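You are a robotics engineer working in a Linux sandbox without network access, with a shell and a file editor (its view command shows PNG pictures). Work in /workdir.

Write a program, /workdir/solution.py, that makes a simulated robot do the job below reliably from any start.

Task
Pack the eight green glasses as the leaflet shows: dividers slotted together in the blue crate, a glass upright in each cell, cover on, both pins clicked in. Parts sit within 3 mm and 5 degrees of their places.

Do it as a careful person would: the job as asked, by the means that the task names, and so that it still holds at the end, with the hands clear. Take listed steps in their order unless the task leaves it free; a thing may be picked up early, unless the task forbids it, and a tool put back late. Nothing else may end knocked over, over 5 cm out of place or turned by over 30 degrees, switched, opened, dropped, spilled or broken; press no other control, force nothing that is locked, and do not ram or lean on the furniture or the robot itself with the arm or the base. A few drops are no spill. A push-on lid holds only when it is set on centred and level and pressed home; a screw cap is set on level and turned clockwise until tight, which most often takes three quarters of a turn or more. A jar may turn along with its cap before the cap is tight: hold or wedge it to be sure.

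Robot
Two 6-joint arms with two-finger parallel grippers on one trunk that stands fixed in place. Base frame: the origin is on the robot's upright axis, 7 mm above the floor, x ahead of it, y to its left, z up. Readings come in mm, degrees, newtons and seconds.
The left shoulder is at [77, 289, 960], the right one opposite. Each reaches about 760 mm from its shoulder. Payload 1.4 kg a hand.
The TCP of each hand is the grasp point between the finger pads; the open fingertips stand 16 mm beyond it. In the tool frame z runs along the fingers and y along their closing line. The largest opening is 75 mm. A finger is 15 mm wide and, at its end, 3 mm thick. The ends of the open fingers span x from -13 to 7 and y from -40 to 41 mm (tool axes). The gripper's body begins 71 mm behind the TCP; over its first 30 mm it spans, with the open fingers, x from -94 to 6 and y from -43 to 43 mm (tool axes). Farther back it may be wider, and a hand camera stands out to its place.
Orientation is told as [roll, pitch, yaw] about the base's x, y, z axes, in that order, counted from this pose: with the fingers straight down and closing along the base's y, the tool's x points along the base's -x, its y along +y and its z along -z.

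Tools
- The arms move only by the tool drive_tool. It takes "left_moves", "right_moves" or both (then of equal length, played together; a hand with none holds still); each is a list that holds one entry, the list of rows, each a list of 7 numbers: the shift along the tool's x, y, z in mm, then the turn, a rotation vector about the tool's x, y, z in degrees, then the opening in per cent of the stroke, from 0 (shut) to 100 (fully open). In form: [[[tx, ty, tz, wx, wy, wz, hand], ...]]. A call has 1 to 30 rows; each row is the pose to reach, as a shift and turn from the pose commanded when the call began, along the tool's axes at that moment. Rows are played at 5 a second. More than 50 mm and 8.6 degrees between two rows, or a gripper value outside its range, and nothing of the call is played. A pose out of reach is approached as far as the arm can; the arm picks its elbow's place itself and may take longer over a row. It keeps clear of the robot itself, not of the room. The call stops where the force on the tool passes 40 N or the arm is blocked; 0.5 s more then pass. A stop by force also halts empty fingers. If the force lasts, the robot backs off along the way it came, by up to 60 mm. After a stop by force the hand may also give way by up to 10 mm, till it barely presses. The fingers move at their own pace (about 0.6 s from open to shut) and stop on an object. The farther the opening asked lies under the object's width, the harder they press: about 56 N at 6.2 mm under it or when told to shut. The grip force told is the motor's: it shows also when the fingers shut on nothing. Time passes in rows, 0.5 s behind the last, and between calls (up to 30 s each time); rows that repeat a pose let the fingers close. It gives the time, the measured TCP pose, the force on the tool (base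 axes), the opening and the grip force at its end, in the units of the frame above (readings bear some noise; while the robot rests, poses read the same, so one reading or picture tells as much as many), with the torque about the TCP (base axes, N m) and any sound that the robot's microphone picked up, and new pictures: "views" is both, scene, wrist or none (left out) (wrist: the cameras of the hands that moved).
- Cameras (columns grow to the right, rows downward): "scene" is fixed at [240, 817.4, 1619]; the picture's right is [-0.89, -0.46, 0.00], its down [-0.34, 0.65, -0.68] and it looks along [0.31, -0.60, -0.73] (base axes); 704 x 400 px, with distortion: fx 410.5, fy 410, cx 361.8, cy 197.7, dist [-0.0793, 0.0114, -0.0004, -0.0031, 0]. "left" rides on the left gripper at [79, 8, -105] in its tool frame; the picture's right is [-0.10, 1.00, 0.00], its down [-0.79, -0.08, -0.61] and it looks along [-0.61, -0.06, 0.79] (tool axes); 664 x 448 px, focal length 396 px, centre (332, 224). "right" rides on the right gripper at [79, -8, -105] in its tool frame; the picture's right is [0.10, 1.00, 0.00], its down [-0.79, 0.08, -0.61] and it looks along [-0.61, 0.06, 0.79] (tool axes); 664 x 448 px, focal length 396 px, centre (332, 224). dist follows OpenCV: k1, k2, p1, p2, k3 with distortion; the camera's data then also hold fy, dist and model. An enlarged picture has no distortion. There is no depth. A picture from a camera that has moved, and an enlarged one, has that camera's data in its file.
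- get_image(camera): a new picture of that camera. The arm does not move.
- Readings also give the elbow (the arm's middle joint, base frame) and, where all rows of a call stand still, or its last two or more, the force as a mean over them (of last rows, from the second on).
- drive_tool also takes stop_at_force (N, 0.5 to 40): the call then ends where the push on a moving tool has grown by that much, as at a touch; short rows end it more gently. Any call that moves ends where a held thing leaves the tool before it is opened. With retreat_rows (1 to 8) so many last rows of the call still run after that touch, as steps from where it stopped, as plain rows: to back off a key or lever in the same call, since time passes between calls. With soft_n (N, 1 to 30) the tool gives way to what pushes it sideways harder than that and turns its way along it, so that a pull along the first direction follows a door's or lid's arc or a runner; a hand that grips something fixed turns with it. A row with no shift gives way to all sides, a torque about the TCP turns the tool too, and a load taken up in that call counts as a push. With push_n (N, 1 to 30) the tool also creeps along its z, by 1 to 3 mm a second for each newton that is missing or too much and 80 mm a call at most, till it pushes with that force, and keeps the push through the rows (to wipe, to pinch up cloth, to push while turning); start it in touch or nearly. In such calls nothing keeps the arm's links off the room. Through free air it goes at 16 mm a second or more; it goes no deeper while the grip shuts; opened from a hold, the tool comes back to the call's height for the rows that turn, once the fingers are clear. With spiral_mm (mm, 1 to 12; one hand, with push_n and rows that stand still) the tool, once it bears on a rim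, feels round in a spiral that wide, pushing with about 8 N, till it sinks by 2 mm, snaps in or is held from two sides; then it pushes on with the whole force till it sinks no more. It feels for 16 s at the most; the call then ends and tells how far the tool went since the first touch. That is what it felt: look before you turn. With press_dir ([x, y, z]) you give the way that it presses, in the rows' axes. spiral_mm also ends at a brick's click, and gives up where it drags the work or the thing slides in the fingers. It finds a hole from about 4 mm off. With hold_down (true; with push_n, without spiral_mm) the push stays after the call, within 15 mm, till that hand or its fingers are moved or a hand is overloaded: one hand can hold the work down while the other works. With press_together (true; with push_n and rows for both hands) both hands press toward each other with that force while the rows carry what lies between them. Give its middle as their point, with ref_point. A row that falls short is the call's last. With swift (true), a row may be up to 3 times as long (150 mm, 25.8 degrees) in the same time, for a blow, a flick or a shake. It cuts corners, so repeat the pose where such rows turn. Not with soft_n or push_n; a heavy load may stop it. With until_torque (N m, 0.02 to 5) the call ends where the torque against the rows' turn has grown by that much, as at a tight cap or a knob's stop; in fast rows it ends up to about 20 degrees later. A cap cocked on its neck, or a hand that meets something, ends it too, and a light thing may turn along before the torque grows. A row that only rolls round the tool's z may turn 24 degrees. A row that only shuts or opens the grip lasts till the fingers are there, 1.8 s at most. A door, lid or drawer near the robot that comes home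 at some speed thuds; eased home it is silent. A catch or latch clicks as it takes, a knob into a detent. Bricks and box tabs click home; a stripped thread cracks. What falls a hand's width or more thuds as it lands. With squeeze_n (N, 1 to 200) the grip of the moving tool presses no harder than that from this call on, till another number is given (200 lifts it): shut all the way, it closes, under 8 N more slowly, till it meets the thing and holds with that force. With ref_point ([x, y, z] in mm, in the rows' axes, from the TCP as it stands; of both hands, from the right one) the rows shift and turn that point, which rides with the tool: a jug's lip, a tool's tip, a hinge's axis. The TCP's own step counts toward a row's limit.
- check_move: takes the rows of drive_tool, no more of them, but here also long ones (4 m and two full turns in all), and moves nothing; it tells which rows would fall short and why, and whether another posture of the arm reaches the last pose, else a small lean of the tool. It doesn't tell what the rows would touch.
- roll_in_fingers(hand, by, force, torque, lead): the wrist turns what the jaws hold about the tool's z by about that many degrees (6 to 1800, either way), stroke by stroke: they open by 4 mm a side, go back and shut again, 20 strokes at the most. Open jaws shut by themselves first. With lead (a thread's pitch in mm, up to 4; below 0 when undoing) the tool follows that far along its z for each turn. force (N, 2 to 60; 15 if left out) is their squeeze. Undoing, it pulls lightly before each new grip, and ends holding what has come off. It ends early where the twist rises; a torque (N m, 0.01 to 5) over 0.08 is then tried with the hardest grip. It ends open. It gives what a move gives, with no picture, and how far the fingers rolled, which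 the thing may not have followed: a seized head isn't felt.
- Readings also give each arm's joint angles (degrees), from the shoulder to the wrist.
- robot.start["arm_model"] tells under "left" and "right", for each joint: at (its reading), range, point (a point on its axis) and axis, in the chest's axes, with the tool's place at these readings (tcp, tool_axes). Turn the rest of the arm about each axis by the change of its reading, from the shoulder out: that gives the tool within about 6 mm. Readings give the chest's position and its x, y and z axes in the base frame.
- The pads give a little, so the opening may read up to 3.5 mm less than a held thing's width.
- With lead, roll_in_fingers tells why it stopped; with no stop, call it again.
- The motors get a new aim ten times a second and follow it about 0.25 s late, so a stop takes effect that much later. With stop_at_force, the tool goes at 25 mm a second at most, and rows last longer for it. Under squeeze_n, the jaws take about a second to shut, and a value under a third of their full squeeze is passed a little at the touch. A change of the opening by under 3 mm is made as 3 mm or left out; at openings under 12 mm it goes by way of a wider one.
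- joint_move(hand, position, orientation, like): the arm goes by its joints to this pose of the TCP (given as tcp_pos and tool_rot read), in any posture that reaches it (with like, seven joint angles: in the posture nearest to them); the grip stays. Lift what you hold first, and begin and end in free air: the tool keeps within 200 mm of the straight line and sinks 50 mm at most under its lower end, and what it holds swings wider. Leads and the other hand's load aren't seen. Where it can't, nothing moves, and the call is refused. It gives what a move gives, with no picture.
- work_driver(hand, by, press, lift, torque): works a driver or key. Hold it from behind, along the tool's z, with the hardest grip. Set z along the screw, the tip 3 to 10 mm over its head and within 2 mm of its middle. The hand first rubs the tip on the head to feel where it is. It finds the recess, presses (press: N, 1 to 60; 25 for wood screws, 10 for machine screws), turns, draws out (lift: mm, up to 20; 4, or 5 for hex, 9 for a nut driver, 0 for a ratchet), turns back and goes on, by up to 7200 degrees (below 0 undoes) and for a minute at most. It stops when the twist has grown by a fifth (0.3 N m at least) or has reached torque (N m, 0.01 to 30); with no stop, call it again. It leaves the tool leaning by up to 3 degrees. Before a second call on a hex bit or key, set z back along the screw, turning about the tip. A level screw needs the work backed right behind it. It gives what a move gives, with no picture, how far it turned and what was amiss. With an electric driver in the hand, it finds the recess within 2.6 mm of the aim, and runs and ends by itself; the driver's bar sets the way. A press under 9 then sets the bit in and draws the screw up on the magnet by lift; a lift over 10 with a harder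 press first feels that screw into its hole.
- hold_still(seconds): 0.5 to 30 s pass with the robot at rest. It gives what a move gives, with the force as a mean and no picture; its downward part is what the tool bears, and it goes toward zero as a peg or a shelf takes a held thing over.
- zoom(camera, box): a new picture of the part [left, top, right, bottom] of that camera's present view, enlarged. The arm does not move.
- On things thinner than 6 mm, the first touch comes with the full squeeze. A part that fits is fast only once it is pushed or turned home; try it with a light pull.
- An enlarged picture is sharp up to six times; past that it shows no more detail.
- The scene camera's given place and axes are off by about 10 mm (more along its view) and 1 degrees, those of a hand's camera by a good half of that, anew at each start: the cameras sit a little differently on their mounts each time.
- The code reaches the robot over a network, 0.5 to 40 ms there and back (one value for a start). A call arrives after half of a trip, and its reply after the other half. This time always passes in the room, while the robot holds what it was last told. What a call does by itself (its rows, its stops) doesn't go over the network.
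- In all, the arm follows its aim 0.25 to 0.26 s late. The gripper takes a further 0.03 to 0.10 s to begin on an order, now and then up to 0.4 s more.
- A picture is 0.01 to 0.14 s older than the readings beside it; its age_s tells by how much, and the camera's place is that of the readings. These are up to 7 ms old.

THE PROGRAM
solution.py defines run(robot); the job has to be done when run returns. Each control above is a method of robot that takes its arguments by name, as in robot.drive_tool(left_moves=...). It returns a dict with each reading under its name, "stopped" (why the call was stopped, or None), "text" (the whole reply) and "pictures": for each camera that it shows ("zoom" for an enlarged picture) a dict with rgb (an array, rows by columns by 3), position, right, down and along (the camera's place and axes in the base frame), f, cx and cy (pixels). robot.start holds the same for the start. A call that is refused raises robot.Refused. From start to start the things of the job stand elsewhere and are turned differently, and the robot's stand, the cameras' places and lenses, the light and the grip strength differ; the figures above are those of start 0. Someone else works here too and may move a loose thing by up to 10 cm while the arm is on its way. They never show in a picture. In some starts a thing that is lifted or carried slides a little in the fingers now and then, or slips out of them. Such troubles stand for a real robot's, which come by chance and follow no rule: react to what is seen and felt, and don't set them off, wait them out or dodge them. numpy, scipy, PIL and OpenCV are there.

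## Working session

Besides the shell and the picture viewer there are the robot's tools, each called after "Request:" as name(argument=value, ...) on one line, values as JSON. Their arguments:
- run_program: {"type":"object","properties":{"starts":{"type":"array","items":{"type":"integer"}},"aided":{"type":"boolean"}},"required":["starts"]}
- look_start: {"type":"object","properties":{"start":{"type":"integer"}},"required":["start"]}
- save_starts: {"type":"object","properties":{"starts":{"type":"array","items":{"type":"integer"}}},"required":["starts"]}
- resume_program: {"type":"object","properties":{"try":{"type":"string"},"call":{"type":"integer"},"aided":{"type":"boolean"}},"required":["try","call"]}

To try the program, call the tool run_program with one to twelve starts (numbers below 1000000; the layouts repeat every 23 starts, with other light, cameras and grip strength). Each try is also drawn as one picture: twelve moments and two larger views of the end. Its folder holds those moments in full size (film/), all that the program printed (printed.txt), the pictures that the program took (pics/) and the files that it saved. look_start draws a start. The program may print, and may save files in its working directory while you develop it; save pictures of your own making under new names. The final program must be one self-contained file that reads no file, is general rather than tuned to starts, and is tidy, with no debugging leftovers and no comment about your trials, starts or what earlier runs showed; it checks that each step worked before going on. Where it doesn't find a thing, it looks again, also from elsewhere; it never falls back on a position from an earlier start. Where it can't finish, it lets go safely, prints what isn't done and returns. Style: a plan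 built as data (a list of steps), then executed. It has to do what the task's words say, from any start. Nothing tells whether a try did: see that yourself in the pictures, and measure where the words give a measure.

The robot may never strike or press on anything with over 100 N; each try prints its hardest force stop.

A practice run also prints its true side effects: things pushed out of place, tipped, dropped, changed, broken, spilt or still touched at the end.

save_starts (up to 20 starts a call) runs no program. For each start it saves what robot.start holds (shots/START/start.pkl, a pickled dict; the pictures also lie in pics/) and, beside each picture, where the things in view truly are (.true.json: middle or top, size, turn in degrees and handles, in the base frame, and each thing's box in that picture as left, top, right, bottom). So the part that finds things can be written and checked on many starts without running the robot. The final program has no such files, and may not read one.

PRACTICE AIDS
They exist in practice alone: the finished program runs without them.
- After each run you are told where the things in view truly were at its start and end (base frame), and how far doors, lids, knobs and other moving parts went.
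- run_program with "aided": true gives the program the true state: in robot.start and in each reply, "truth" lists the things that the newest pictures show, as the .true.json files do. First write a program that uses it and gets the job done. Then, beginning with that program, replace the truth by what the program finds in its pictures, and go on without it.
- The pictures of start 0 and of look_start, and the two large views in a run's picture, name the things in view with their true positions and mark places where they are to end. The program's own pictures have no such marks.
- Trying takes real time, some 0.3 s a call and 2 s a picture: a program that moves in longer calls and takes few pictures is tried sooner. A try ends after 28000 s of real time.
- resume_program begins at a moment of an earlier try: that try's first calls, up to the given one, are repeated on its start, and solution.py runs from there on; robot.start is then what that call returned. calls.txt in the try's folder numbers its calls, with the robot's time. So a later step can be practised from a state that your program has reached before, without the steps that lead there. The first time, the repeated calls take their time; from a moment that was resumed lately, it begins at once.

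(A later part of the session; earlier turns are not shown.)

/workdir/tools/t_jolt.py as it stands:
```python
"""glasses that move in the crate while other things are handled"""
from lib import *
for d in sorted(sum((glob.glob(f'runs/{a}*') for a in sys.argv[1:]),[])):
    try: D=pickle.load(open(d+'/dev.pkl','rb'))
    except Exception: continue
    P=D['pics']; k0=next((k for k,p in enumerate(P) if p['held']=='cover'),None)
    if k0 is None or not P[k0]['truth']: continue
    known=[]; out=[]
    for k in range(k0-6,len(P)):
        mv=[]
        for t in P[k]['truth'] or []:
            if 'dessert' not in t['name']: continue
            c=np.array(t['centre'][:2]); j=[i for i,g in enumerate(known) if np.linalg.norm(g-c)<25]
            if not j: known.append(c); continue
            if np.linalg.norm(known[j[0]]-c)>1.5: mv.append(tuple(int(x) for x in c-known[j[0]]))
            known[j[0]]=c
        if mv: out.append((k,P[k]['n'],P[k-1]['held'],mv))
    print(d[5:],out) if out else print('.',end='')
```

Request:
run_program(starts=[210,211,212,213,214,215,216,217,218,219,220,221], aided=true)

```text
start 210: the program ran to its end; ended at 949 s after 696 calls; force stops 0; side effects: none; picture: runs/100_start210/film.png
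truly, at the start (base frame, mm): blue glass crate middle [387.0, 21.0, 768.0], turned 82.0 degrees; long divider middle [383.0, 391.0, 773.0], turned 7.0 degrees; short divider middle [453.0, 442.0, 773.0], turned 7.0 degrees; short divider middle [304.0, 425.0, 773.0], turned 7.0 degrees; short divider middle [374.0, 475.0, 773.0], turned 7.0 degrees; green dessert glass middle [551.0, -202.0, 786.0], turned -85.0 degrees; green dessert glass middle [576.0, -270.0, 786.0], turned 175.0 degrees; green dessert glass middle [619.0, -353.0, 783.0], turned -62.0 degrees; green dessert glass middle [471.0, -209.0, 786.0], turned -85.0 degrees; green dessert glass middle [477.0, -288.0, 786.0], turned -85.0 degrees; green dessert glass middle [484.0, -368.0, 786.0], turned -85.0 degrees; green dessert glass middle [391.0, -215.0, 786.0], turned -85.0 degrees; green dessert glass middle [358.0, -302.0, 786.0], turned -29.0 degrees; clear crate cover middle [394.0, 296.0, 786.0], turned 7.0 degrees; red locking pin middle [550.0, -349.0, 763.0], turned 12.0 degrees; red locking pin middle [348.0, -406.0, 763.0], turned -136.0 degrees
truly, at the end (base frame, mm): blue glass crate middle [386.0, 21.0, 768.0], turned 82.0 degrees; long divider middle [386.0, 22.0, 769.0], turned -98.0 degrees; short divider middle [377.0, -42.0, 769.0], turned -9.0 degrees; short divider middle [386.0, 21.0, 769.0], turned -8.0 degrees; green dessert glass middle [370.0, 120.0, 782.0], turned -62.0 degrees; green dessert glass middle [421.0, 48.0, 782.0], turned -152.0 degrees; green dessert glass middle [429.0, 112.0, 782.0], turned -28.0 degrees; green dessert glass middle [411.0, -15.0, 782.0], turned -66.0 degrees; green dessert glass middle [361.0, 57.0, 782.0], turned -58.0 degrees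; green dessert glass middle [352.0, -6.0, 782.0], turned -46.0 degrees; green dessert glass middle [343.0, -69.0, 782.0], turned -63.0 degrees; green dessert glass middle [402.0, -78.0, 782.0], turned -77.0 degrees; clear crate cover middle [386.0, 21.0, 814.0], turned -98.0 degrees; red locking pin middle [364.0, -129.0, 790.0], turned -115.0 degrees; divider board middle [387.0, 362.0, 755.0], turned -83.0 degrees

start 211: the program ran to its end; ended at 1084 s after 802 calls; force stops 0; side effects: none; picture: runs/100_start211/film.png
truly, at the start (base frame, mm): blue glass crate middle [397.0, 205.0, 755.0], turned 55.0 degrees; long divider middle [308.0, 545.0, 760.0], turned 14.0 degrees; short divider middle [370.0, 605.0, 760.0], turned 14.0 degrees; short divider middle [225.0, 568.0, 760.0], turned 14.0 degrees; short divider middle [287.0, 627.0, 760.0], turned 14.0 degrees; green dessert glass middle [562.0, -18.0, 773.0], turned -76.0 degrees; green dessert glass middle [582.0, -95.0, 773.0], turned -76.0 degrees; green dessert glass middle [632.0, -189.0, 773.0], turned 104.0 degrees; green dessert glass middle [482.0, 15.0, 771.0], turned -3.0 degrees; green dessert glass middle [504.0, -115.0, 773.0], turned -76.0 degrees; green dessert glass middle [524.0, -192.0, 773.0], turned -76.0 degrees; green dessert glass middle [327.0, -90.0, 770.0], turned -179.0 degrees; green dessert glass middle [385.0, -152.0, 773.0], turned -79.0 degrees; clear crate cover middle [332.0, 452.0, 773.0], turned 14.0 degrees; red locking pin middle [466.0, -207.0, 762.0], turned -76.0 degrees; red locking pin middle [405.0, -69.0, 750.0], turned 91.0 degrees
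truly, at the end (base frame, mm): blue glass crate middle [397.0, 205.0, 755.0], turned 55.0 degrees; long divider middle [396.0, 205.0, 756.0], turned 55.0 degrees; short divider middle [360.0, 153.0, 756.0], turned -35.0 degrees; green dessert glass middle [475.0, 268.0, 769.0], turned -35.0 degrees; green dessert glass middle [403.0, 161.0, 769.0], turned -10.0 degrees; green dessert glass middle [439.0, 215.0, 769.0], turned 159.0 degrees; green dessert glass middle [391.0, 248.0, 769.0], turned 7.0 degrees; green dessert glass middle [366.0, 110.0, 769.0], turned -88.0 degrees; green dessert glass middle [317.0, 144.0, 769.0], turned 12.0 degrees; green dessert glass middle [427.0, 301.0, 769.0], turned -16.0 degrees; green dessert glass middle [352.0, 196.0, 769.0], turned -61.0 degrees; clear crate cover middle [396.0, 205.0, 801.0], turned 55.0 degrees; red locking pin middle [310.0, 80.0, 778.0], turned -31.0 degrees; red locking pin middle [483.0, 330.0, 778.0], turned 84.0 degrees; divider board middle [316.0, 516.0, 742.0], turned -76.0 degrees

start 212: the program ran to its end; ended at 1444 s after 1090 calls; force stops 0; side effects: none; picture: runs/100_start212/film.png
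truly, at the start (base frame, mm): blue glass crate middle [432.0, -42.0, 764.0], turned -179.0 degrees; long divider middle [445.0, 365.0, 769.0], turned -4.0 degrees; short divider middle [523.0, 402.0, 769.0], turned -4.0 degrees; short divider middle [373.0, 411.0, 769.0], turned -4.0 degrees; short divider middle [450.0, 448.0, 769.0], turned -4.0 degrees; green dessert glass middle [511.0, -257.0, 782.0], turned -92.0 degrees; green dessert glass middle [523.0, -323.0, 782.0], turned -93.0 degrees; green dessert glass middle [530.0, -423.0, 782.0], turned -69.0 degrees; green dessert glass middle [521.0, -182.0, 774.0], turned -33.0 degrees; green dessert glass middle [380.0, -335.0, 782.0], turned -144.0 degrees; green dessert glass middle [426.0, -414.0, 782.0], turned -92.0 degrees; green dessert glass middle [329.0, -223.0, 782.0], turned 68.0 degrees; green dessert glass middle [264.0, -331.0, 779.0], turned 174.0 degrees; clear crate cover middle [439.0, 269.0, 781.0], turned -4.0 degrees; red locking pin middle [366.0, -412.0, 771.0], turned -92.0 degrees; red locking pin middle [306.0, -410.0, 771.0], turned -92.0 degrees
truly, at the end (base frame, mm): blue glass crate middle [372.0, -13.0, 764.0], turned 118.0 degrees; long divider middle [371.0, -13.0, 765.0], turned -62.0 degrees; short divider middle [371.0, -13.0, 765.0], turned 28.0 degrees; short divider middle [341.0, 43.0, 765.0], turned 28.0 degrees; short divider middle [402.0, -69.0, 765.0], turned 28.0 degrees; green dessert glass middle [299.0, 56.0, 778.0], turned -33.0 degrees; green dessert glass middle [352.0, 85.0, 778.0], turned -20.0 degrees; green dessert glass middle [413.0, -25.0, 778.0], turned 10.0 degrees; green dessert glass middle [381.0, 28.0, 778.0], turned 25.0 degrees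; green dessert glass middle [330.0, 0.0, 778.0], turned -77.0 degrees; green dessert glass middle [443.0, -84.0, 778.0], turned -87.0 degrees; green dessert glass middle [361.0, -56.0, 778.0], turned 119.0 degrees; green dessert glass middle [391.0, -113.0, 778.0], turned 86.0 degrees; clear crate cover middle [372.0, -14.0, 809.0], turned -62.0 degrees; red locking pin middle [444.0, -147.0, 787.0], turned -136.0 degrees; red locking pin middle [299.0, 121.0, 786.0], turned 152.0 degrees

start 213: the program ran to its end; ended at 1098 s after 833 calls; force stops 0; side effects: none; picture: runs/100_start213/film.png
truly, at the start (base frame, mm): blue glass crate middle [488.0, 59.0, 759.0], turned 176.0 degrees; long divider middle [562.0, 354.0, 764.0], turned -9.0 degrees; short divider middle [643.0, 384.0, 764.0], turned -9.0 degrees; short divider middle [494.0, 407.0, 764.0], turned -9.0 degrees; short divider middle [575.0, 437.0, 764.0], turned -9.0 degrees; green dessert glass middle [513.0, -258.0, 777.0], turned -103.0 degrees; green dessert glass middle [495.0, -336.0, 777.0], turned -103.0 degrees; green dessert glass middle [529.0, -424.0, 774.0], turned -90.0 degrees; green dessert glass middle [459.0, -181.0, 772.0], turned 174.0 degrees; green dessert glass middle [417.0, -319.0, 777.0], turned -103.0 degrees; green dessert glass middle [407.0, -409.0, 777.0], turned -80.0 degrees; green dessert glass middle [374.0, -203.0, 777.0], turned -100.0 degrees; green dessert glass middle [271.0, -225.0, 774.0], turned -52.0 degrees; clear crate cover middle [547.0, 259.0, 776.0], turned -9.0 degrees; red locking pin middle [277.0, -336.0, 754.0], turned -107.0 degrees; red locking pin middle [343.0, -284.0, 753.0], turned -40.0 degrees
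truly, at the end (base frame, mm): blue glass crate middle [364.0, 30.0, 759.0], turned 77.0 degrees; long divider middle [363.0, 30.0, 760.0], turned -103.0 degrees; short divider middle [378.0, 92.0, 760.0], turned -13.0 degrees; short divider middle [364.0, 30.0, 760.0], turned -13.0 degrees; green dessert glass middle [355.0, 129.0, 773.0], turned -81.0 degrees; green dessert glass middle [341.0, 67.0, 773.0], turned -73.0 degrees; green dessert glass middle [415.0, 116.0, 773.0], turned -48.0 degrees; green dessert glass middle [399.0, 53.0, 773.0], turned 135.0 degrees; green dessert glass middle [372.0, -70.0, 773.0], turned -152.0 degrees; green dessert glass middle [313.0, -57.0, 773.0], turned -35.0 degrees; green dessert glass middle [327.0, 4.0, 773.0], turned -93.0 degrees; green dessert glass middle [386.0, -8.0, 773.0], turned -20.0 degrees; clear crate cover middle [363.0, 30.0, 804.0], turned -103.0 degrees; red locking pin middle [330.0, -119.0, 781.0], turned -135.0 degrees; red locking pin middle [398.0, 178.0, 781.0], turned 82.0 degrees; glass board middle [403.0, -315.0, 748.0], turned -103.0 degrees

start 214: the program ran to its end; ended at 1098 s after 812 calls; force stops 0; side effects: none; picture: runs/100_start214/film.png
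truly, at the start (base frame, mm): blue glass crate middle [469.0, 109.0, 754.0], turned 6.0 degrees; long divider middle [420.0, 432.0, 759.0], turned 5.0 degrees; short divider middle [491.0, 481.0, 759.0], turned 5.0 degrees; short divider middle [342.0, 467.0, 759.0], turned 5.0 degrees; short divider middle [413.0, 516.0, 759.0], turned 5.0 degrees; green dessert glass middle [569.0, -84.0, 765.0], turned 140.0 degrees; green dessert glass middle [595.0, -243.0, 773.0], turned -78.0 degrees; green dessert glass middle [650.0, -317.0, 773.0], turned 155.0 degrees; green dessert glass middle [451.0, -81.0, 765.0], turned 82.0 degrees; green dessert glass middle [524.0, -229.0, 773.0], turned 13.0 degrees; green dessert glass middle [508.0, -336.0, 773.0], turned 175.0 degrees; green dessert glass middle [422.0, -197.0, 773.0], turned -78.0 degrees; green dessert glass middle [439.0, -276.0, 773.0], turned -78.0 degrees; clear crate cover middle [429.0, 336.0, 772.0], turned 5.0 degrees; red locking pin middle [363.0, -235.0, 749.0], turned 115.0 degrees; red locking pin middle [444.0, -325.0, 749.0], turned 17.0 degrees
truly, at the end (base frame, mm): blue glass crate middle [355.0, 73.0, 754.0], turned -97.0 degrees; long divider middle [355.0, 73.0, 755.0], turned -97.0 degrees; short divider middle [362.0, 137.0, 755.0], turned -7.0 degrees; short divider middle [347.0, 10.0, 755.0], turned -7.0 degrees; short divider middle [355.0, 74.0, 755.0], turned -7.0 degrees; green dessert glass middle [390.0, 102.0, 769.0], turned 149.0 degrees; green dessert glass middle [329.0, 109.0, 769.0], turned -43.0 degrees; green dessert glass middle [397.0, 166.0, 769.0], turned -172.0 degrees; green dessert glass middle [322.0, 46.0, 769.0], turned -170.0 degrees; green dessert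 glass middle [336.0, 173.0, 769.0], turned -168.0 degrees; green dessert glass middle [381.0, 38.0, 769.0], turned -151.0 degrees; green dessert glass middle [374.0, -25.0, 769.0], turned -139.0 degrees; green dessert glass middle [314.0, -18.0, 769.0], turned -48.0 degrees; clear crate cover middle [354.0, 73.0, 800.0], turned -97.0 degrees; red locking pin middle [373.0, 225.0, 777.0], turned 92.0 degrees; red locking pin middle [337.0, -78.0, 776.0], turned -72.0 degrees

start 215: the program ran to its end; ended at 1035 s after 735 calls; force stops 0; side effects: none; picture: runs/100_start215/film.png
truly, at the start (base frame, mm): blue glass crate middle [398.0, 163.0, 771.0], turned 7.0 degrees; long divider middle [318.0, 538.0, 776.0], turned 11.0 degrees; short divider middle [383.0, 594.0, 776.0], turned 11.0 degrees; short divider middle [236.0, 565.0, 776.0], turned 11.0 degrees; short divider middle [302.0, 621.0, 776.0], turned 11.0 degrees; green dessert glass middle [554.0, -34.0, 789.0], turned -75.0 degrees; green dessert glass middle [574.0, -111.0, 789.0], turned -75.0 degrees; green dessert glass middle [563.0, -222.0, 789.0], turned 131.0 degrees; green dessert glass middle [476.0, -54.0, 789.0], turned -75.0 degrees; green dessert glass middle [497.0, -131.0, 789.0], turned -75.0 degrees; green dessert glass middle [427.0, -146.0, 789.0], turned -39.0 degrees; green dessert glass middle [399.0, -74.0, 789.0], turned -75.0 degrees; green dessert glass middle [333.0, -150.0, 786.0], turned -106.0 degrees; clear crate cover middle [337.0, 444.0, 788.0], turned 11.0 degrees; red locking pin middle [496.0, -237.0, 765.0], turned -58.0 degrees; red locking pin middle [323.0, -80.0, 764.0], turned -140.0 degrees
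truly, at the end (base frame, mm): blue glass crate middle [374.0, 162.0, 771.0], turned -79.0 degrees; long divider middle [374.0, 163.0, 772.0], turned -79.0 degrees; short divider middle [387.0, 100.0, 772.0], turned 11.0 degrees; short divider middle [374.0, 162.0, 772.0], turned 11.0 degrees; short divider middle [361.0, 225.0, 772.0], turned 11.0 degrees; green dessert glass middle [410.0, 135.0, 785.0], turned -54.0 degrees; green dessert glass middle [338.0, 187.0, 785.0], turned -48.0 degrees; green dessert glass middle [424.0, 74.0, 785.0], turned 178.0 degrees; green dessert glass middle [395.0, 198.0, 785.0], turned -65.0 degrees; green dessert glass middle [351.0, 125.0, 785.0], turned -43.0 degrees; green dessert glass middle [364.0, 63.0, 785.0], turned -10.0 degrees; green dessert glass middle [384.0, 260.0, 785.0], turned -57.0 degrees; green dessert glass middle [325.0, 248.0, 785.0], turned 70.0 degrees; clear crate cover middle [374.0, 162.0, 816.0], turned -78.0 degrees; red locking pin middle [404.0, 13.0, 793.0], turned -77.0 degrees; red locking pin middle [344.0, 311.0, 793.0], turned 66.0 degrees

start 216: the program ran to its end; ended at 995 s after 736 calls; force stops 0; side effects: none; picture: runs/100_start216/film.png
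truly, at the start (base frame, mm): blue glass crate middle [417.0, -93.0, 773.0], turned -143.0 degrees; long divider middle [504.0, 255.0, 778.0], turned -14.0 degrees; short divider middle [587.0, 278.0, 778.0], turned -14.0 degrees; short divider middle [441.0, 314.0, 778.0], turned -14.0 degrees; short divider middle [524.0, 337.0, 778.0], turned -14.0 degrees; green dessert glass middle [480.0, -365.0, 791.0], turned -106.0 degrees; green dessert glass middle [458.0, -442.0, 791.0], turned -106.0 degrees; green dessert glass middle [436.0, -519.0, 791.0], turned -106.0 degrees; green dessert glass middle [352.0, -334.0, 791.0], turned -34.0 degrees; green dessert glass middle [381.0, -420.0, 791.0], turned -106.0 degrees; green dessert glass middle [376.0, -490.0, 791.0], turned -103.0 degrees; green dessert glass middle [234.0, -397.0, 791.0], turned 160.0 degrees; green dessert glass middle [298.0, -444.0, 791.0], turned -179.0 degrees; clear crate cover middle [481.0, 162.0, 790.0], turned -14.0 degrees; red locking pin middle [285.0, -320.0, 767.0], turned 0.0 degrees; glass board middle [367.0, -416.0, 762.0], turned -106.0 degrees
truly, at the end (base frame, mm): blue glass crate middle [388.0, -83.0, 773.0], turned -102.0 degrees; long divider middle [388.0, -82.0, 774.0], turned -102.0 degrees; short divider middle [375.0, -146.0, 774.0], turned -12.0 degrees; short divider middle [400.0, -20.0, 774.0], turned -12.0 degrees; short divider middle [388.0, -83.0, 774.0], turned -12.0 degrees; green dessert glass middle [399.0, -183.0, 787.0], turned 158.0 degrees; green dessert glass middle [378.0, 18.0, 787.0], turned -62.0 degrees; green dessert glass middle [437.0, 6.0, 787.0], turned -64.0 degrees; green dessert glass middle [364.0, -45.0, 787.0], turned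 105.0 degrees; green dessert glass middle [423.0, -57.0, 787.0], turned -56.0 degrees; green dessert glass middle [411.0, -120.0, 787.0], turned -36.0 degrees; green dessert glass middle [340.0, -171.0, 787.0], turned 177.0 degrees; green dessert glass middle [353.0, -108.0, 787.0], turned -133.0 degrees; clear crate cover middle [387.0, -82.0, 818.0], turned -102.0 degrees; red locking pin middle [418.0, 67.0, 795.0], turned 57.0 degrees; glass board middle [367.0, -416.0, 762.0], turned -106.0 degrees

start 217: the program ran to its end; ended at 920 s after 692 calls; force stops 0; side effects: none; picture: runs/100_start217/film.png
truly, at the start (base frame, mm): blue glass crate middle [426.0, 0.0, 763.0], turned 93.0 degrees; long divider middle [392.0, 373.0, 768.0], turned 5.0 degrees; short divider middle [463.0, 422.0, 768.0], turned 5.0 degrees; short divider middle [313.0, 408.0, 768.0], turned 5.0 degrees; short divider middle [384.0, 457.0, 768.0], turned 5.0 degrees; green dessert glass middle [598.0, -220.0, 781.0], turned -45.0 degrees; green dessert glass middle [584.0, -299.0, 781.0], turned -82.0 degrees; green dessert glass middle [603.0, -384.0, 781.0], turned 93.0 degrees; green dessert glass middle [494.0, -230.0, 781.0], turned -82.0 degrees; green dessert glass middle [504.0, -309.0, 781.0], turned -82.0 degrees; green dessert glass middle [527.0, -410.0, 781.0], turned 51.0 degrees; green dessert glass middle [425.0, -287.0, 781.0], turned 10.0 degrees; green dessert glass middle [341.0, -315.0, 779.0], turned -136.0 degrees; clear crate cover middle [401.0, 277.0, 781.0], turned 5.0 degrees; red locking pin middle [456.0, -397.0, 770.0], turned -82.0 degrees; red locking pin middle [432.0, -344.0, 758.0], turned -63.0 degrees
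truly, at the end (base frame, mm): blue glass crate middle [426.0, 0.0, 763.0], turned 93.0 degrees; long divider middle [426.0, 0.0, 764.0], turned -87.0 degrees; short divider middle [429.0, -63.0, 764.0], turned 3.0 degrees; short divider middle [422.0, 65.0, 764.0], turned 3.0 degrees; short divider middle [426.0, 1.0, 764.0], turned 2.0 degrees; green dessert glass middle [451.0, 97.0, 777.0], turned -14.0 degrees; green dessert glass middle [392.0, 95.0, 777.0], turned -38.0 degrees; green dessert glass middle [453.0, 33.0, 777.0], turned 147.0 degrees; green dessert glass middle [458.0, -30.0, 777.0], turned -49.0 degrees; green dessert glass middle [395.0, 31.0, 777.0], turned -44.0 degrees; green dessert glass middle [460.0, -94.0, 777.0], turned 105.0 degrees; green dessert glass middle [397.0, -34.0, 777.0], turned 48.0 degrees; green dessert glass middle [401.0, -98.0, 777.0], turned 179.0 degrees; clear crate cover middle [425.0, 1.0, 809.0], turned -87.0 degrees; red locking pin middle [419.0, 153.0, 785.0], turned -170.0 degrees; red locking pin middle [433.0, -152.0, 786.0], turned -96.0 degrees

start 218: the program ran to its end; ended at 1081 s after 792 calls; force stops 0; side effects: none; picture: runs/100_start218/film.png
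truly, at the start (base frame, mm): blue glass crate middle [513.0, 107.0, 760.0], turned 171.0 degrees; long divider middle [441.0, 444.0, 765.0], turned 16.0 degrees; short divider middle [501.0, 505.0, 765.0], turned 16.0 degrees; short divider middle [357.0, 463.0, 765.0], turned 16.0 degrees; short divider middle [418.0, 524.0, 765.0], turned 16.0 degrees; green dessert glass middle [597.0, -62.0, 770.0], turned -62.0 degrees; green dessert glass middle [683.0, -255.0, 778.0], turned -80.0 degrees; green dessert glass middle [727.0, -116.0, 775.0], turned -147.0 degrees; green dessert glass middle [594.0, -143.0, 778.0], turned -78.0 degrees; green dessert glass middle [611.0, -221.0, 778.0], turned -78.0 degrees; green dessert glass middle [457.0, -275.0, 776.0], turned 90.0 degrees; green dessert glass middle [456.0, -166.0, 778.0], turned 14.0 degrees; green dessert glass middle [532.0, -238.0, 778.0], turned -78.0 degrees; clear crate cover middle [468.0, 352.0, 778.0], turned 16.0 degrees; red locking pin middle [514.0, -143.0, 755.0], turned -23.0 degrees; red locking pin middle [469.0, -363.0, 747.0], turned -146.0 degrees
truly, at the end (base frame, mm): blue glass crate middle [428.0, 60.0, 760.0], turned 102.0 degrees; long divider middle [428.0, 60.0, 761.0], turned -78.0 degrees; short divider middle [415.0, 123.0, 761.0], turned 12.0 degrees; short divider middle [428.0, 60.0, 761.0], turned 11.0 degrees; short divider middle [441.0, -2.0, 761.0], turned 12.0 degrees; green dessert glass middle [380.0, 149.0, 774.0], turned -24.0 degrees; green dessert glass middle [451.0, 98.0, 774.0], turned -61.0 degrees; green dessert glass middle [439.0, 161.0, 774.0], turned -111.0 degrees; green dessert glass middle [464.0, 35.0, 774.0], turned -45.0 degrees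; green dessert glass middle [392.0, 84.0, 774.0], turned -39.0 degrees; green dessert glass middle [418.0, -40.0, 774.0], turned 50.0 degrees; green dessert glass middle [405.0, 21.0, 774.0], turned 41.0 degrees; green dessert glass middle [477.0, -28.0, 774.0], turned -40.0 degrees; clear crate cover middle [427.0, 61.0, 806.0], turned -78.0 degrees; red locking pin middle [459.0, -89.0, 783.0], turned -88.0 degrees; red locking pin middle [398.0, 210.0, 782.0], turned 164.0 degrees

start 219: the program ran to its end; ended at 1121 s after 865 calls; force stops 0; side effects: none; picture: runs/100_start219/film.png
truly, at the start (base frame, mm): blue glass crate middle [491.0, 45.0, 753.0], turned -96.0 degrees; long divider middle [516.0, 406.0, 758.0], turned -5.0 degrees; short divider middle [595.0, 441.0, 758.0], turned -5.0 degrees; short divider middle [445.0, 455.0, 758.0], turned -5.0 degrees; short divider middle [524.0, 490.0, 758.0], turned -5.0 degrees; green dessert glass middle [529.0, -191.0, 771.0], turned -40.0 degrees; green dessert glass middle [501.0, -287.0, 771.0], turned -97.0 degrees; green dessert glass middle [512.0, -366.0, 771.0], turned 43.0 degrees; green dessert glass middle [431.0, -197.0, 771.0], turned -97.0 degrees; green dessert glass middle [422.0, -277.0, 771.0], turned -97.0 degrees; green dessert glass middle [412.0, -356.0, 771.0], turned -97.0 degrees; green dessert glass middle [322.0, -149.0, 771.0], turned 35.0 degrees; green dessert glass middle [323.0, -286.0, 771.0], turned -62.0 degrees; clear crate cover middle [507.0, 311.0, 771.0], turned -5.0 degrees; red locking pin middle [352.0, -349.0, 760.0], turned -97.0 degrees; red locking pin middle [264.0, -354.0, 748.0], turned -115.0 degrees
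truly, at the end (base frame, mm): blue glass crate middle [491.0, 45.0, 753.0], turned -96.0 degrees; long divider middle [491.0, 45.0, 754.0], turned -96.0 degrees; short divider middle [485.0, -19.0, 754.0], turned -6.0 degrees; short divider middle [491.0, 45.0, 754.0], turned -6.0 degrees; short divider middle [497.0, 109.0, 754.0], turned -6.0 degrees; green dessert glass middle [524.0, 74.0, 767.0], turned -27.0 degrees; green dessert glass middle [465.0, 80.0, 767.0], turned -73.0 degrees; green dessert glass middle [518.0, 9.0, 767.0], turned 84.0 degrees; green dessert glass middle [457.0, 16.0, 767.0], turned -78.0 degrees; green dessert glass middle [512.0, -52.0, 767.0], turned -70.0 degrees; green dessert glass middle [471.0, 143.0, 767.0], turned -15.0 degrees; green dessert glass middle [531.0, 137.0, 767.0], turned 48.0 degrees; green dessert glass middle [452.0, -47.0, 767.0], turned -117.0 degrees; clear crate cover middle [491.0, 46.0, 799.0], turned -96.0 degrees; red locking pin middle [476.0, -106.0, 776.0], turned 179.0 degrees; red locking pin middle [506.0, 197.0, 776.0], turned 93.0 degrees

start 220: the program ran to its end; ended at 1098 s after 793 calls; force stops 0; side effects: none; picture: runs/100_start220/film.png
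truly, at the start (base frame, mm): blue glass crate middle [484.0, 236.0, 762.0], turned 149.0 degrees; long divider middle [420.0, 583.0, 767.0], turned 15.0 degrees; short divider middle [482.0, 643.0, 767.0], turned 15.0 degrees; short divider middle [336.0, 605.0, 767.0], turned 15.0 degrees; short divider middle [398.0, 665.0, 767.0], turned 15.0 degrees; green dessert glass middle [596.0, 2.0, 780.0], turned -79.0 degrees; green dessert glass middle [632.0, -68.0, 780.0], turned 55.0 degrees; green dessert glass middle [627.0, -155.0, 780.0], turned -79.0 degrees; green dessert glass middle [526.0, 10.0, 780.0], turned 27.0 degrees; green dessert glass middle [551.0, -87.0, 780.0], turned 21.0 degrees; green dessert glass middle [549.0, -171.0, 780.0], turned -79.0 degrees; green dessert glass middle [410.0, 1.0, 780.0], turned 38.0 degrees; green dessert glass middle [433.0, -93.0, 780.0], turned -170.0 degrees; clear crate cover middle [444.0, 490.0, 780.0], turned 15.0 degrees; red locking pin middle [395.0, -195.0, 751.0], turned 130.0 degrees; red locking pin middle [431.0, -194.0, 769.0], turned -79.0 degrees
truly, at the end (base frame, mm): blue glass crate middle [391.0, 212.0, 762.0], turned 96.0 degrees; long divider middle [391.0, 211.0, 763.0], turned -83.0 degrees; short divider middle [384.0, 275.0, 763.0], turned 6.0 degrees; green dessert glass middle [364.0, 176.0, 776.0], turned -56.0 degrees; green dessert glass middle [424.0, 183.0, 776.0], turned 80.0 degrees; green dessert glass middle [358.0, 240.0, 776.0], turned -96.0 degrees; green dessert glass middle [418.0, 247.0, 776.0], turned 28.0 degrees; green dessert glass middle [431.0, 119.0, 776.0], turned 43.0 degrees; green dessert glass middle [372.0, 114.0, 776.0], turned -50.0 degrees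; green dessert glass middle [351.0, 304.0, 776.0], turned 121.0 degrees; green dessert glass middle [409.0, 310.0, 776.0], turned -158.0 degrees; clear crate cover middle [391.0, 212.0, 808.0], turned -84.0 degrees; red locking pin middle [373.0, 363.0, 785.0], turned 106.0 degrees; red locking pin middle [408.0, 60.0, 784.0], turned 9.0 degrees; divider board middle [427.0, 554.0, 749.0], turned -75.0 degrees

start 221: the program ran to its end; ended at 1369 s after 1023 calls; force stops 0; side effects: none; picture: runs/100_start221/film.png
truly, at the start (base frame, mm): blue glass crate middle [424.0, 175.0, 762.0], turned 117.0 degrees; long divider middle [403.0, 535.0, 767.0], turned 12.0 degrees; short divider middle [467.0, 592.0, 767.0], turned 12.0 degrees; short divider middle [321.0, 561.0, 767.0], turned 12.0 degrees; short divider middle [385.0, 617.0, 767.0], turned 12.0 degrees; green dessert glass middle [614.0, -34.0, 780.0], turned -77.0 degrees; green dessert glass middle [632.0, -112.0, 780.0], turned -77.0 degrees; green dessert glass middle [650.0, -190.0, 780.0], turned -77.0 degrees; green dessert glass middle [536.0, -52.0, 780.0], turned -77.0 degrees; green dessert glass middle [554.0, -130.0, 780.0], turned -77.0 degrees; green dessert glass middle [572.0, -208.0, 780.0], turned -77.0 degrees; green dessert glass middle [458.0, -71.0, 780.0], turned -77.0 degrees; green dessert glass middle [386.0, -127.0, 777.0], turned -156.0 degrees; clear crate cover middle [423.0, 441.0, 779.0], turned 12.0 degrees; red locking pin middle [526.0, -246.0, 757.0], turned -71.0 degrees; red locking pin middle [481.0, -139.0, 757.0], turned 156.0 degrees
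truly, at the end (base frame, mm): blue glass crate middle [425.0, 175.0, 762.0], turned 117.0 degrees; long divider middle [425.0, 175.0, 763.0], turned -63.0 degrees; short divider middle [395.0, 232.0, 763.0], turned 27.0 degrees; short divider middle [425.0, 175.0, 763.0], turned 27.0 degrees; green dessert glass middle [465.0, 159.0, 776.0], turned -63.0 degrees; green dessert glass middle [384.0, 190.0, 776.0], turned -23.0 degrees; green dessert glass middle [436.0, 218.0, 776.0], turned -50.0 degrees; green dessert glass middle [407.0, 275.0, 776.0], turned -53.0 degrees; green dessert glass middle [354.0, 247.0, 776.0], turned -131.0 degrees; clear crate cover middle [424.0, 175.0, 807.0], turned -63.0 degrees; red locking pin middle [355.0, 310.0, 784.0], turned 94.0 degrees; divider board middle [409.0, 506.0, 749.0], turned -78.0 degrees
```

```bash
cd /workdir; python3 tools/fin.py 100; python3 tools/t_jolt.py 100; python3 tools/s.py 100 | cut -c1-260
```

```text
100_start210 lo 1.0/0/0 | sh 0.6/0/0 | gl 1.0/0/0 | co 0.0/0/0 | pi 1.2/0/0 1.3/1/3
100_start211 lo 1.0/0/0 | sh 1.0/0/0 | gl 2.3/0/0 | co 1.0/0/0 | pi 0.4/1/0 1.4/1/3
100_start212 lo 1.0/0/0 | sh 1.1/0/0 | gl 2.8/0/0 | co 1.0/0/0 | pi 0.7/0/1 1.6/0/1
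100_start213 lo 1.0/0/0 | sh 0.9/0/0 | gl 2.0/0/0 | co 1.0/0/0 | pi 0.6/0/0 0.6/0/1
100_start214 lo 0.0/0/0 | sh 1.0/0/0 | gl 1.6/0/0 | co 1.0/0/0 | pi 0.9/1/0 0.6/0/0
100_start215 lo 1.0/0/0 | sh 1.1/0/0 | gl 2.8/0/0 | co 0.0/0/0 | pi 1.1/0/0 1.1/0/1
100_start216 lo 1.0/0/0 | sh 1.4/0/0 | gl 1.6/0/0 | co 1.4/0/0 | pi 1.9/0/1 0.7/0/1
100_start217 lo 0.0/0/0 | sh 1.3/0/0 | gl 1.4/0/0 | co 1.4/0/0 | pi 1.3/0/0 1.0/1/1
100_start218 lo 0.0/0/0 | sh 0.7/0/0 | gl 1.9/0/0 | co 1.4/0/0 | pi 0.7/1/1 1.9/0/0
100_start219 lo 0.0/0/0 | sh 0.8/0/0 | gl 2.0/0/0 | co 1.0/0/0 | pi 1.1/1/1 1.0/1/2
100_start220 lo 1.0/0/0 | sh 0.7/0/0 | gl 1.9/0/0 | co 0.0/0/0 | pi 1.2/0/0 2.1/0/2
100_start221 lo 0.0/0/0 | sh 0.9/0/0 | gl 1.7/0/0 | co 1.0/0/0 | pi 1.1/0/1 1.1/0/0
.....100_start215 [(190, 634, 'pin', [(0, 2), (0, 3), (-1, 3)])]
......210:  Llo5.@ Lsh5. Lsh5. Lsh10.@ Rgl10. Rgl0. Rgl15. Rgl10. Rgl15. Rgl20. Rgl20. Rgl32. Lgl5.@ Lco5.@ Rpi2> Rpi32!!. push!!!*! Rpi3> Lpi31!. push!!!!!*!@ [949s p212 cpu 37] 
211:  Llo0.@ Lsh5. Lsh5. Lsh5.@ Lgl6. Rgl15. Rgl20. Lgl14. Lgl25. Lgl0. Rgl35 <c460p143 stopped in row 7 (right hand): the held thing left the tool; the commanded pose > <c460p143 the right arm was stopped: stopped in row 7 (right hand): the held thing left th
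212: @ Lcr0>@ Llo5.@ Lsh5. Lsh5. Lsh5.@ Rgl10. Rgl10. Rgl10. Rgl15. Rgl15. Rgl15. Rgl20. Rgl12.@ Lco5.@ Rpi15!!.!!.!!.!!.!!.!!. <c718p214 the pin does not show in its seat> Rpi15!!.......................... <c882p234 the pin does not go into its seat>> Lpi16> 
213: @ Lcr0>@ Llo10.@ Lsh5. Lsh15. Lsh25.@ Rgl10. Rgl10. Rgl0. Rgl15. Rgl10. Lgl5. Rgl4. Rgl9. Lgl33.@ Lco10.@ Rpi2> Lpi32!!. push!!!!*! <c731p211 stopped in row 5 (left hand): the held thing left the tool; the commanded pose i> <c731p211 the left arm was stop
214: @ Lcr0>@ Llo5.@ Lsh5. Lsh5. Lsh0.@ Rgl10. Rgl0. Rgl10. Rgl5. Lgl0. Rgl5. Rgl20. Lgl0. Rgl25. Rgl30.@ Lco5 <c635p192 stopped in row 6 (left hand): the held thing left the tool; the commanded pose i> <c635p192 the left arm was stopped: stopped in row 6 (lef
215: @ Lcr0>@ Llo5.@ Lsh5. Lsh5. Lsh5.@ Rgl15. Lgl15. Rgl15. Rgl20. Lgl13. Lgl25. Rgl25. Rgl25.@ Lco5.@ Rpi2> Rpi31!. push!!*! Lpi10 <c672p197 left hand out of reach joint 4 at its end (1 is at the shoulder); short by 5.0 m>> Lpi31!. push!!!*!@ [1035s p213 cpu
216: @ Rcr0>@ Llo5.@ Lsh5. Lsh10. Lsh20.@ Rgl0. Rgl0. Rgl5. Rgl5. Rgl10. Rgl0. Rgl10. Rgl5.@ Lco15.@ Rpi2> Lpi39!. push!!*! Rpi20> Rpi32!. push!!*!@ [995s p218 cpu 50] 
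217:  Llo5.@ Lsh5. Lsh10. Lsh5.@ Rgl10. Rgl15. Rgl10. Rgl7. Rgl15. Rgl20. Rgl25. Rgl25.@ Lco15.@ Rpi55> Lpi32!. push!!*! Rpi32!!. push!!*!@ [920s p198 cpu 37] 
218: @ Lcr0>@ Llo5.@ Lsh5. Lsh5. Lsh5.@ Rgl15. Rgl19. Rgl15. Rgl25. Rgl25. Rgl35. Rgl40. Rgl60> Rgl36.@ Lco5.@ Rpi31!!. push!!*! Rpi2> Lpi38!. push!!*!@ <c770p222 the crate is not to be seen>@ [1081s p231 cpu 67] 
219:  Llo5.@ Lsh5. Lsh5. Lsh15.@ Rgl5. Rgl15. Lgl5. Rgl15. Rgl20. Lgl20. Rgl25. Lgl20. Rgl25. Rgl35.@ Lco10.@ Rpi0!!.!!. push!!*! Rpi2> Lpi32!. push!!!*!@ [1121s p239 cpu 45] 
220: @ Lcr0>@ Llo5.@ Lsh5. Lsh5. Lsh15.@ Lgl10. Rgl20. Lgl25. Rgl26. Lgl25. Rgl30. Lgl0. Rgl35 <c501p152 the glass is not where it was> Rgl25. Rgl40.@ Lco5.@ Rpi30!!. push!!*! Rpi3 <c713p211 the pin is not where it was> Rpi0> Lpi32!. push!!!*!@ [1098s p230 cpu
221:  Llo5.@ Lsh5. Lsh5. Lsh5.@ Lgl10. Lgl5. Lgl25. Rgl25. Rgl30. Lgl35. Rgl40........ <c605p168 the glass does not go into its seat>> Rgl45 <c630p173 stopped in row 5 (right hand): the held thing left the tool; the commanded pose > <c630p173 the right arm was
```

```bash
cd /workdir && python3 tools/s.py 100 | grep -E "^(211|212|213|214|221)" | sed 's/stopped in row [0-9]* (\(left\|right\) hand): the held thing left th[^>]*/SLIP/g'; grep -v " fit " runs/100_start215/out.txt | awk -F'[[ ]' '$2>=615 && $2<=650' | cut -c1-170
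```

```text
211:  Llo0.@ Lsh5. Lsh5. Lsh5.@ Lgl6. Rgl15. Rgl20. Lgl14. Lgl25. Lgl0. Rgl35 <c460p143 SLIP> <c460p143 the right arm was stopped: SLIP> Rgl35. Lgl30. Rgl50.@ Lco0.@ Rpi30!!. push!!!!!*! Rpi2> Lpi31!!.!. push!!!*!@ [1084s p226 cpu 46] 
212: @ Lcr0>@ Llo5.@ Lsh5. Lsh5. Lsh5.@ Rgl10. Rgl10. Rgl10. Rgl15. Rgl15. Rgl15. Rgl20. Rgl12.@ Lco5.@ Rpi15!!.!!.!!.!!.!!.!!. <c718p214 the pin does not show in its seat> Rpi15!!.......................... <c882p234 the pin does not go into its seat>> Lpi16> Rpi15> Rpi32!. push!!*! Rpi2> Lpi31!. push!!*!@ [1444s p285 cpu 65] 
213: @ Lcr0>@ Llo10.@ Lsh5. Lsh15. Lsh25.@ Rgl10. Rgl10. Rgl0. Rgl15. Rgl10. Lgl5. Rgl4. Rgl9. Lgl33.@ Lco10.@ Rpi2> Lpi32!!. push!!!!*! <c731p211 SLIP> <c731p211 the left arm was stopped: SLIP> Rpi10> Rpi32!. push!!*!@ [1098s p233 cpu 55] 
214: @ Lcr0>@ Llo5.@ Lsh5. Lsh5. Lsh0.@ Rgl10. Rgl0. Rgl10. Rgl5. Lgl0. Rgl5. Rgl20. Lgl0. Rgl25. Rgl30.@ Lco5 <c635p192 SLIP> <c635p192 the left arm was stopped: SLIP> Lco5.@ Rpi17> Lpi32!!. push!!!*! Rpi32!. push!!!*!@ [1098s p240 cpu 52] 
221:  Llo5.@ Lsh5. Lsh5. Lsh5.@ Lgl10. Lgl5. Lgl25. Rgl25. Rgl30. Lgl35. Rgl40........ <c605p168 the glass does not go into its seat>> Rgl45 <c630p173 SLIP> <c630p173 the right arm was stopped: SLIP> Rgl40. Rgl40. Rgl40.@ Lco5.@ Rpi3> Rpi32!. push!*! Rpi2> Lpi32!. push!!!*!@ [1369s p268 cpu 54] 
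[615 862s p185] take -> width 19.2 lag [-0.1  0.5 -0.  -0.2 -0.1 -0. ]
[617 863s p186] see_held -> width 19.2 true-est [ 0.8 -2.5  0.7] yaw 16.7 tilt 87/87.5
[619 868s p187] see_held -> width 19.2 true-est [ 0.6 -0.3  1.5] yaw -8.3 tilt 0/0.7
[623 872s p188] see_held -> width 19.2 true-est [-1.  -0.6  0.8] yaw -8.9 tilt 1/0.3
[625 873s p189] see_held -> width 19.2 true-est [-1.3 -0.2  0.8] yaw -9.1 tilt 1/0.4
[629 880s p189] press -> 8 [403.9  -2.5 821.9] [0.6, 0.9, 6.3]
[629 880s p189] offer -> True (0, 0, 0) 2.0
[634 887s p190] insert -> TRUE [array([0.8, 1.8, 5. , 1. ])]
[634 887s p190] CLICK_IN call 634 cpu 59
[645 905s p193] press -> 8 [401.2   4.9 837. ] [-0.4, 0.6, 8.1]
[646 906s p193] press -> 12 [400.3   5.4 835.3] [-2.1, 1.6, 11.1]
[647 908s p193] TEXT drive_tool None heard: snap
[647 908s p193] press -> 15 [400.3   5.1 831.1] [0.5, -0.5, 13.9]
[649 911s p193] click_in -> left lean 10 True [0.8 1.8 5.  1. ]
```

```bash
cd /workdir && grep -v "fit see_crate" runs/100_start212/out.txt | awk -F'[[ ]' '$2>=610 && $2<=765' | cut -c1-150
```

```text
[611 789s p196]   fit see_held 1.00 48 [ 0.2  0.1  0.6 -0.3  0.8  0. ]
[611 789s p196] see_held -> width 19.7 true-est [-5.6 -3.2  1.9] yaw -1.9 tilt 0/1.7
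[613 794s p197]   fit see_held 0.98 48 [-0.2  0.   0.3 -0.   0.1 -0. ]
[613 794s p197] see_held -> width 19.7 true-est [2.2 0.5 1.4] yaw -1.7 tilt 2/0.3
[617 799s p198]   fit see_held 0.69 33 [ 0.1 -0.1 -0.1 -0.2 -0.1  0.1]
[617 799s p198] see_held -> width 19.7 true-est [0.1 1.3 0.8] yaw -1.8 tilt 1/0.5
[621 802s p199]   fit see_held 0.65 31 [ 0.2 -0.1 -0.1 -0.2 -0.1  0.1]
[621 802s p199] see_held -> width 19.7 true-est [0.9 1.4 1. ] yaw -2.0 tilt 2/0.2
[625 807s p199] press -> 8 [293.4 127.  820. ] [-0.7, 0.3, 7.8]
[626 809s p199] press -> 12 [288.8 136.  812.5] [-2.2, 1.9, 8.2]
[626 809s p199] offer -> False (0, 0, 0) 3.8
[629 813s p200]   fit see_held 0.68 50 [-0.8 -0.1 -1.8 -2.9 24.   1.6]
[629 813s p200] see_held -> width 19.7 true-est [2.  0.2 3.7] yaw -2.6 tilt 38/24.3
[633 819s p201]   fit see_held 0.53 40 [-1.4  0.  -0.6 -2.6 22.1  1.3]
[633 819s p201] see_held -> width 19.7 true-est [7.2 1.5 1.1] yaw -2.1 tilt 14/2.0
[636 821s p202]   fit see_held 0.32 19 [ 0.1 -0.   0.1 -2.9  0.4  0.8]
[636 821s p202] see_held -> width 19.7 true-est [4.2 1.8 1.9] yaw -2.0 tilt 16/0.1
[638 822s p203]   fit see_held 0.24 13 [ 0.1  0.2  0.1 -1.2 -0.6  0.2]
[638 822s p203] see_held -> width 19.7 true-est [4.6 2.  2.3] yaw -2.2 tilt 16/0.1
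[642 828s p203] press -> 8 [295.9 126.9 816.4] [-1.6, 0.3, 6.6]
[643 829s p203] press -> 12 [295.7 127.4 814.9] [-0.1, 1.7, 11.8]
[643 829s p203] offer -> False (0, 0, 0) 8.1
[646 834s p204]   fit see_held 0.23 13 [ 0.6  0.4  0.7 -0.9  0.1 -0. ]
[646 834s p204] see_held -> width 19.6 true-est [ 5.9 -1.4  3. ] yaw -2.3 tilt 29/0.3
[650 840s p205]   fit see_held 0.29 17 [-0.1  0.5  0.5 -1.  -0.1  0. ]
[650 840s p205] see_held -> width 19.6 true-est [8.5 0.1 4.1] yaw -2.4 tilt 28/0.9
[661 854s p205] press -> 8 [300.9 122.3 816.5] [-0.6, 2.0, 7.6]
[662 856s p205] press -> 12 [300.6 122.7 815.1] [0.8, 3.6, 11.4]
[662 856s p205] offer -> False [0. 0. 0.] 8.2
[665 858s p206]   fit see_held 0.27 16 [ 0.   0.6 -0.1 -1.5  0.3  0. ]
[665 858s p206] see_held -> width 19.5 true-est [12.   0.4  4. ] yaw -2.9 tilt 25/1.3
[676 873s p206] press -> 8 [300.9 120.7 816.4] [-1.8, 1.7, 8.0]
[677 875s p206] press -> 12 [301.  120.1 815.6] [-1.2, 1.0, 12.1]
[677 875s p206] offer -> False [-2.5 -0.  -0. ] 9.0
[680 877s p207]   fit see_held 0.21 11 [-0.4  0.1  0.7  0.4 -0.5 -0.1]
[680 877s p207] see_held -> width 19.5 true-est [12.5  0.2  3.8] yaw -2.3 tilt 22/0.7
[691 890s p207] press -> 8 [301.3 121.1 816. ] [-1.9, -0.1, 6.5]
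[692 892s p207] press -> 12 [301.3 120.6 815.3] [0.9, 2.7, 13.6]
[692 892s p207] offer -> False [2.5 0.  0. ] 8.7
[695 896s p208]   fit see_held 0.20 12 [-0.1  0.6 -0.8 -0.9  1.  -0.2]
[695 896s p208] see_held -> width 19.5 true-est [14.4  0.   4. ] yaw -2.2 tilt 23/0.2
[699 902s p209]   fit see_held 0.28 14 [ 0.4 -0.3 -0.1  0.3 -0.1  0.1]
[699 902s p209] see_held -> width 19.5 true-est [8.5 0.2 4.8] yaw -2.0 tilt 23/0.4
[702 904s p210]   fit see_held 0.20 11 [-0.1  0.4  0.2  0.1 -0.2 -0.3]
[702 904s p210] see_held -> width 19.5 true-est [ 7.7 -0.5  5. ] yaw -2.2 tilt 23/0.4
[706 910s p210] press -> 8 [297.1 121.2 814.8] [0.2, 0.1, 7.8]
[707 911s p210] press -> 12 [297.3 120.8 813.8] [-2.0, 0.5, 13.2]
[707 911s p210] offer -> True [0 0 0] 6.0
[712 919s p211]   fit seat_seen 0.34 22 [  0.3   0.7  11.7 -14.3   6.8  -0.1]
[714 921s p212]   fit seat_seen 0.25 17 [-0.1  0.3  9.1 11.9 -6.4 -0.2]
[716 922s p213]   fit seat_seen 0.27 18 [  0.    0.1   9.9  -7.1 -11.4  -0.3]
[718 925s p214]   fit seat_seen 0.21 14 [ -0.4   0.6  10.8 -14.3  -5.   -0.1]
[723 936s p215] CARRY pin 2 call 723 cpu 53
[726 942s p216] ROUTE call 726 cpu 53
[726 942s p216] TAKE right pin [ 306.2 -407.1  774.2] tilt 0 lean 15 cost 2.6 grip 0
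[728 945s p217]   fit see_thing 0.90 85 [ 0.3  2.9 -0.9  1.1 -0.4 -0. ]
[733 950s p218]   fit see_thing 0.82 80 [-0.6  0.3  0.1  1.5  0.1  0. ]
[736 952s p219]   fit see_thing 0.83 89 [ 0.8  0.3  0.   0.8  0.1 -0. ]
[738 955s p219] take -> width 19.4 lag [ 0.1  0.4 -0.4  0.2  0.2  0.5]
[740 956s p220]   fit see_held 0.95 42 [ 0.1  0.2 -0.1  0.2  1.7 -0.2]
[740 956s p220] see_held -> width 19.4 true-est [-6.6 -2.4 -7.3] yaw 44.4 tilt 1/2.9
[742 962s p221]   fit see_held 0.91 40 [-0.2  0.1  0.2 -0.   0.1 -0. ]
[742 962s p221] see_held -> width 19.4 true-est [ 3.9 -2.1  1.1] yaw 44.5 tilt 1/0.4
[746 968s p222]   fit see_held 0.37 17 [ 0.  -0.   0.1 -0.3 -0.2  0.1]
[746 968s p222] see_held -> width 19.4 true-est [1.  0.6 0.4] yaw -45.0 tilt 1/0.4
[748 968s p223]   fit see_held 0.60 27 [-0.2 -0.   0.4 -0.5 -0.4  0.2]
[748 968s p223] see_held -> width 19.4 true-est [2.3 0.2 2.1] yaw 44.1 tilt 1/0.8
[753 972s p224]   fit see_held 0.69 25 [  1.   -0.1   2.1  -0.1 -17.    0.1]
[753 972s p224] see_held -> width 19.4 true-est [6.5 0.9 2. ] yaw 44.8 tilt 2/16.7
[758 976s p225]   fit see_held 0.57 26 [-0.1 -0.1  0.1 -0.4 -0.2  0.2]
[758 976s p225] see_held -> width 19.4 true-est [-0.1  0.7  3. ] yaw 42.8 tilt 18/16.8
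```

```bash
cd /workdir && grep -nE "^(PIN_|CRATE_|COVER_|HOLE|TAB|LEDGE|FLOOR|INNER|GLASS_|HOLDER|DIVIDER|PITCH|LONG_|HANDLE)" -A1 src/b_shapes.py | cut -c1-170 | head -50; python3 tools/t_jolt.py 049 052 062 071 073 078 080 100 | tr -d '.' | cut -c1-250
```

```text
152:CRATE_LENGTH, CRATE_BODY, CRATE_WIDTH = 165.5, 135.5, 67.3
153:INNER_LENGTH, INNER_WIDTH, LIP = 126.4, 58.4, 2.2
154:FLOOR, FLANGE_LOW, LEDGE, CRATE_TOP = 4.0, 24.2, 36.0, 46.0
155:HOLE, PITCH = 152.4, 64.0
156-
--
191:LONG_HALF, SHORT_HALF, DIVIDER_HEIGHT = 126.0, 58.0, 40.0
192:COVER_LENGTH, COVER_WIDTH, COVER_HEIGHT, TAB, TAB_WIDTH = 134.1, 66.2, 41.0, 4.3, 21.8
193:HANDLE_LENGTH, HANDLE_TOP = 35.0, 65.0
194:HOLDER_SIZE, HOLDER_HOLE = (40.4, 10.4, 17.0), 30.0
195:GLASS_HEIGHT, GLASS_RADIUS = 66.0, 24.5
196:PIN_PROFILE = [(0, 2.75), (1.9, 3.95), (16.3, 3.95), (16.31, 9.5), (20, 9.5), (22.9, 7.95), (34.3, 7.95),
197-               (38.6, 10.55), (41.5, 10.55), (42.4, 9.8)]
198:PIN_SHAFT, PIN_LENGTH = 16.3, 42.4
199-
--
239:GLASS_PATCH = Turned([(0, 20.5), (GLASS_HEIGHT, 24.1)], GREEN)
240:GLASS_RIM = circle(UP * (GLASS_HEIGHT - 1), 23.15, 1, RIM, 48)
241:GLASS_FLOOR, GLASS_FOOT = circle(UP * 10.5, 19.6, -1, GREEN, 28), circle(UP * 0, 21.8, -1, ANY, 28)
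242-
049_start111 [(190, 636, 'pin', [(2, 1), (2, 0)])]
062_start128 [(209, 707, 'pin', [(0, 4), (0, 3), (-1, 3)])]
071_start146 [(228, 796, 'pin', [(-2, 1), (-2, 0)])]
073_start152 [(198, 686, 'pin', [(1, -4), (4, -3), (3, -4)])]
078_start160 [(204, 715, 'pin', [(0, -2), (0, -2), (-1, -2)]), (217, 765, 'pin', [(-2, 0)])]
078_start162 [(198, 655, None, [(3, 5), (1, 2), (2, 1), (2, 3)])]
080_start172 [(212, 746, 'pin', [(0, -6), (2, -2), (0, -3)])]
080_start174 [(286, 1231, 'pin', [(-2, -1), (-3, 0)])]
100_start215 [(190, 634, 'pin', [(0, 2), (0, 3), (-1, 3)])]
```

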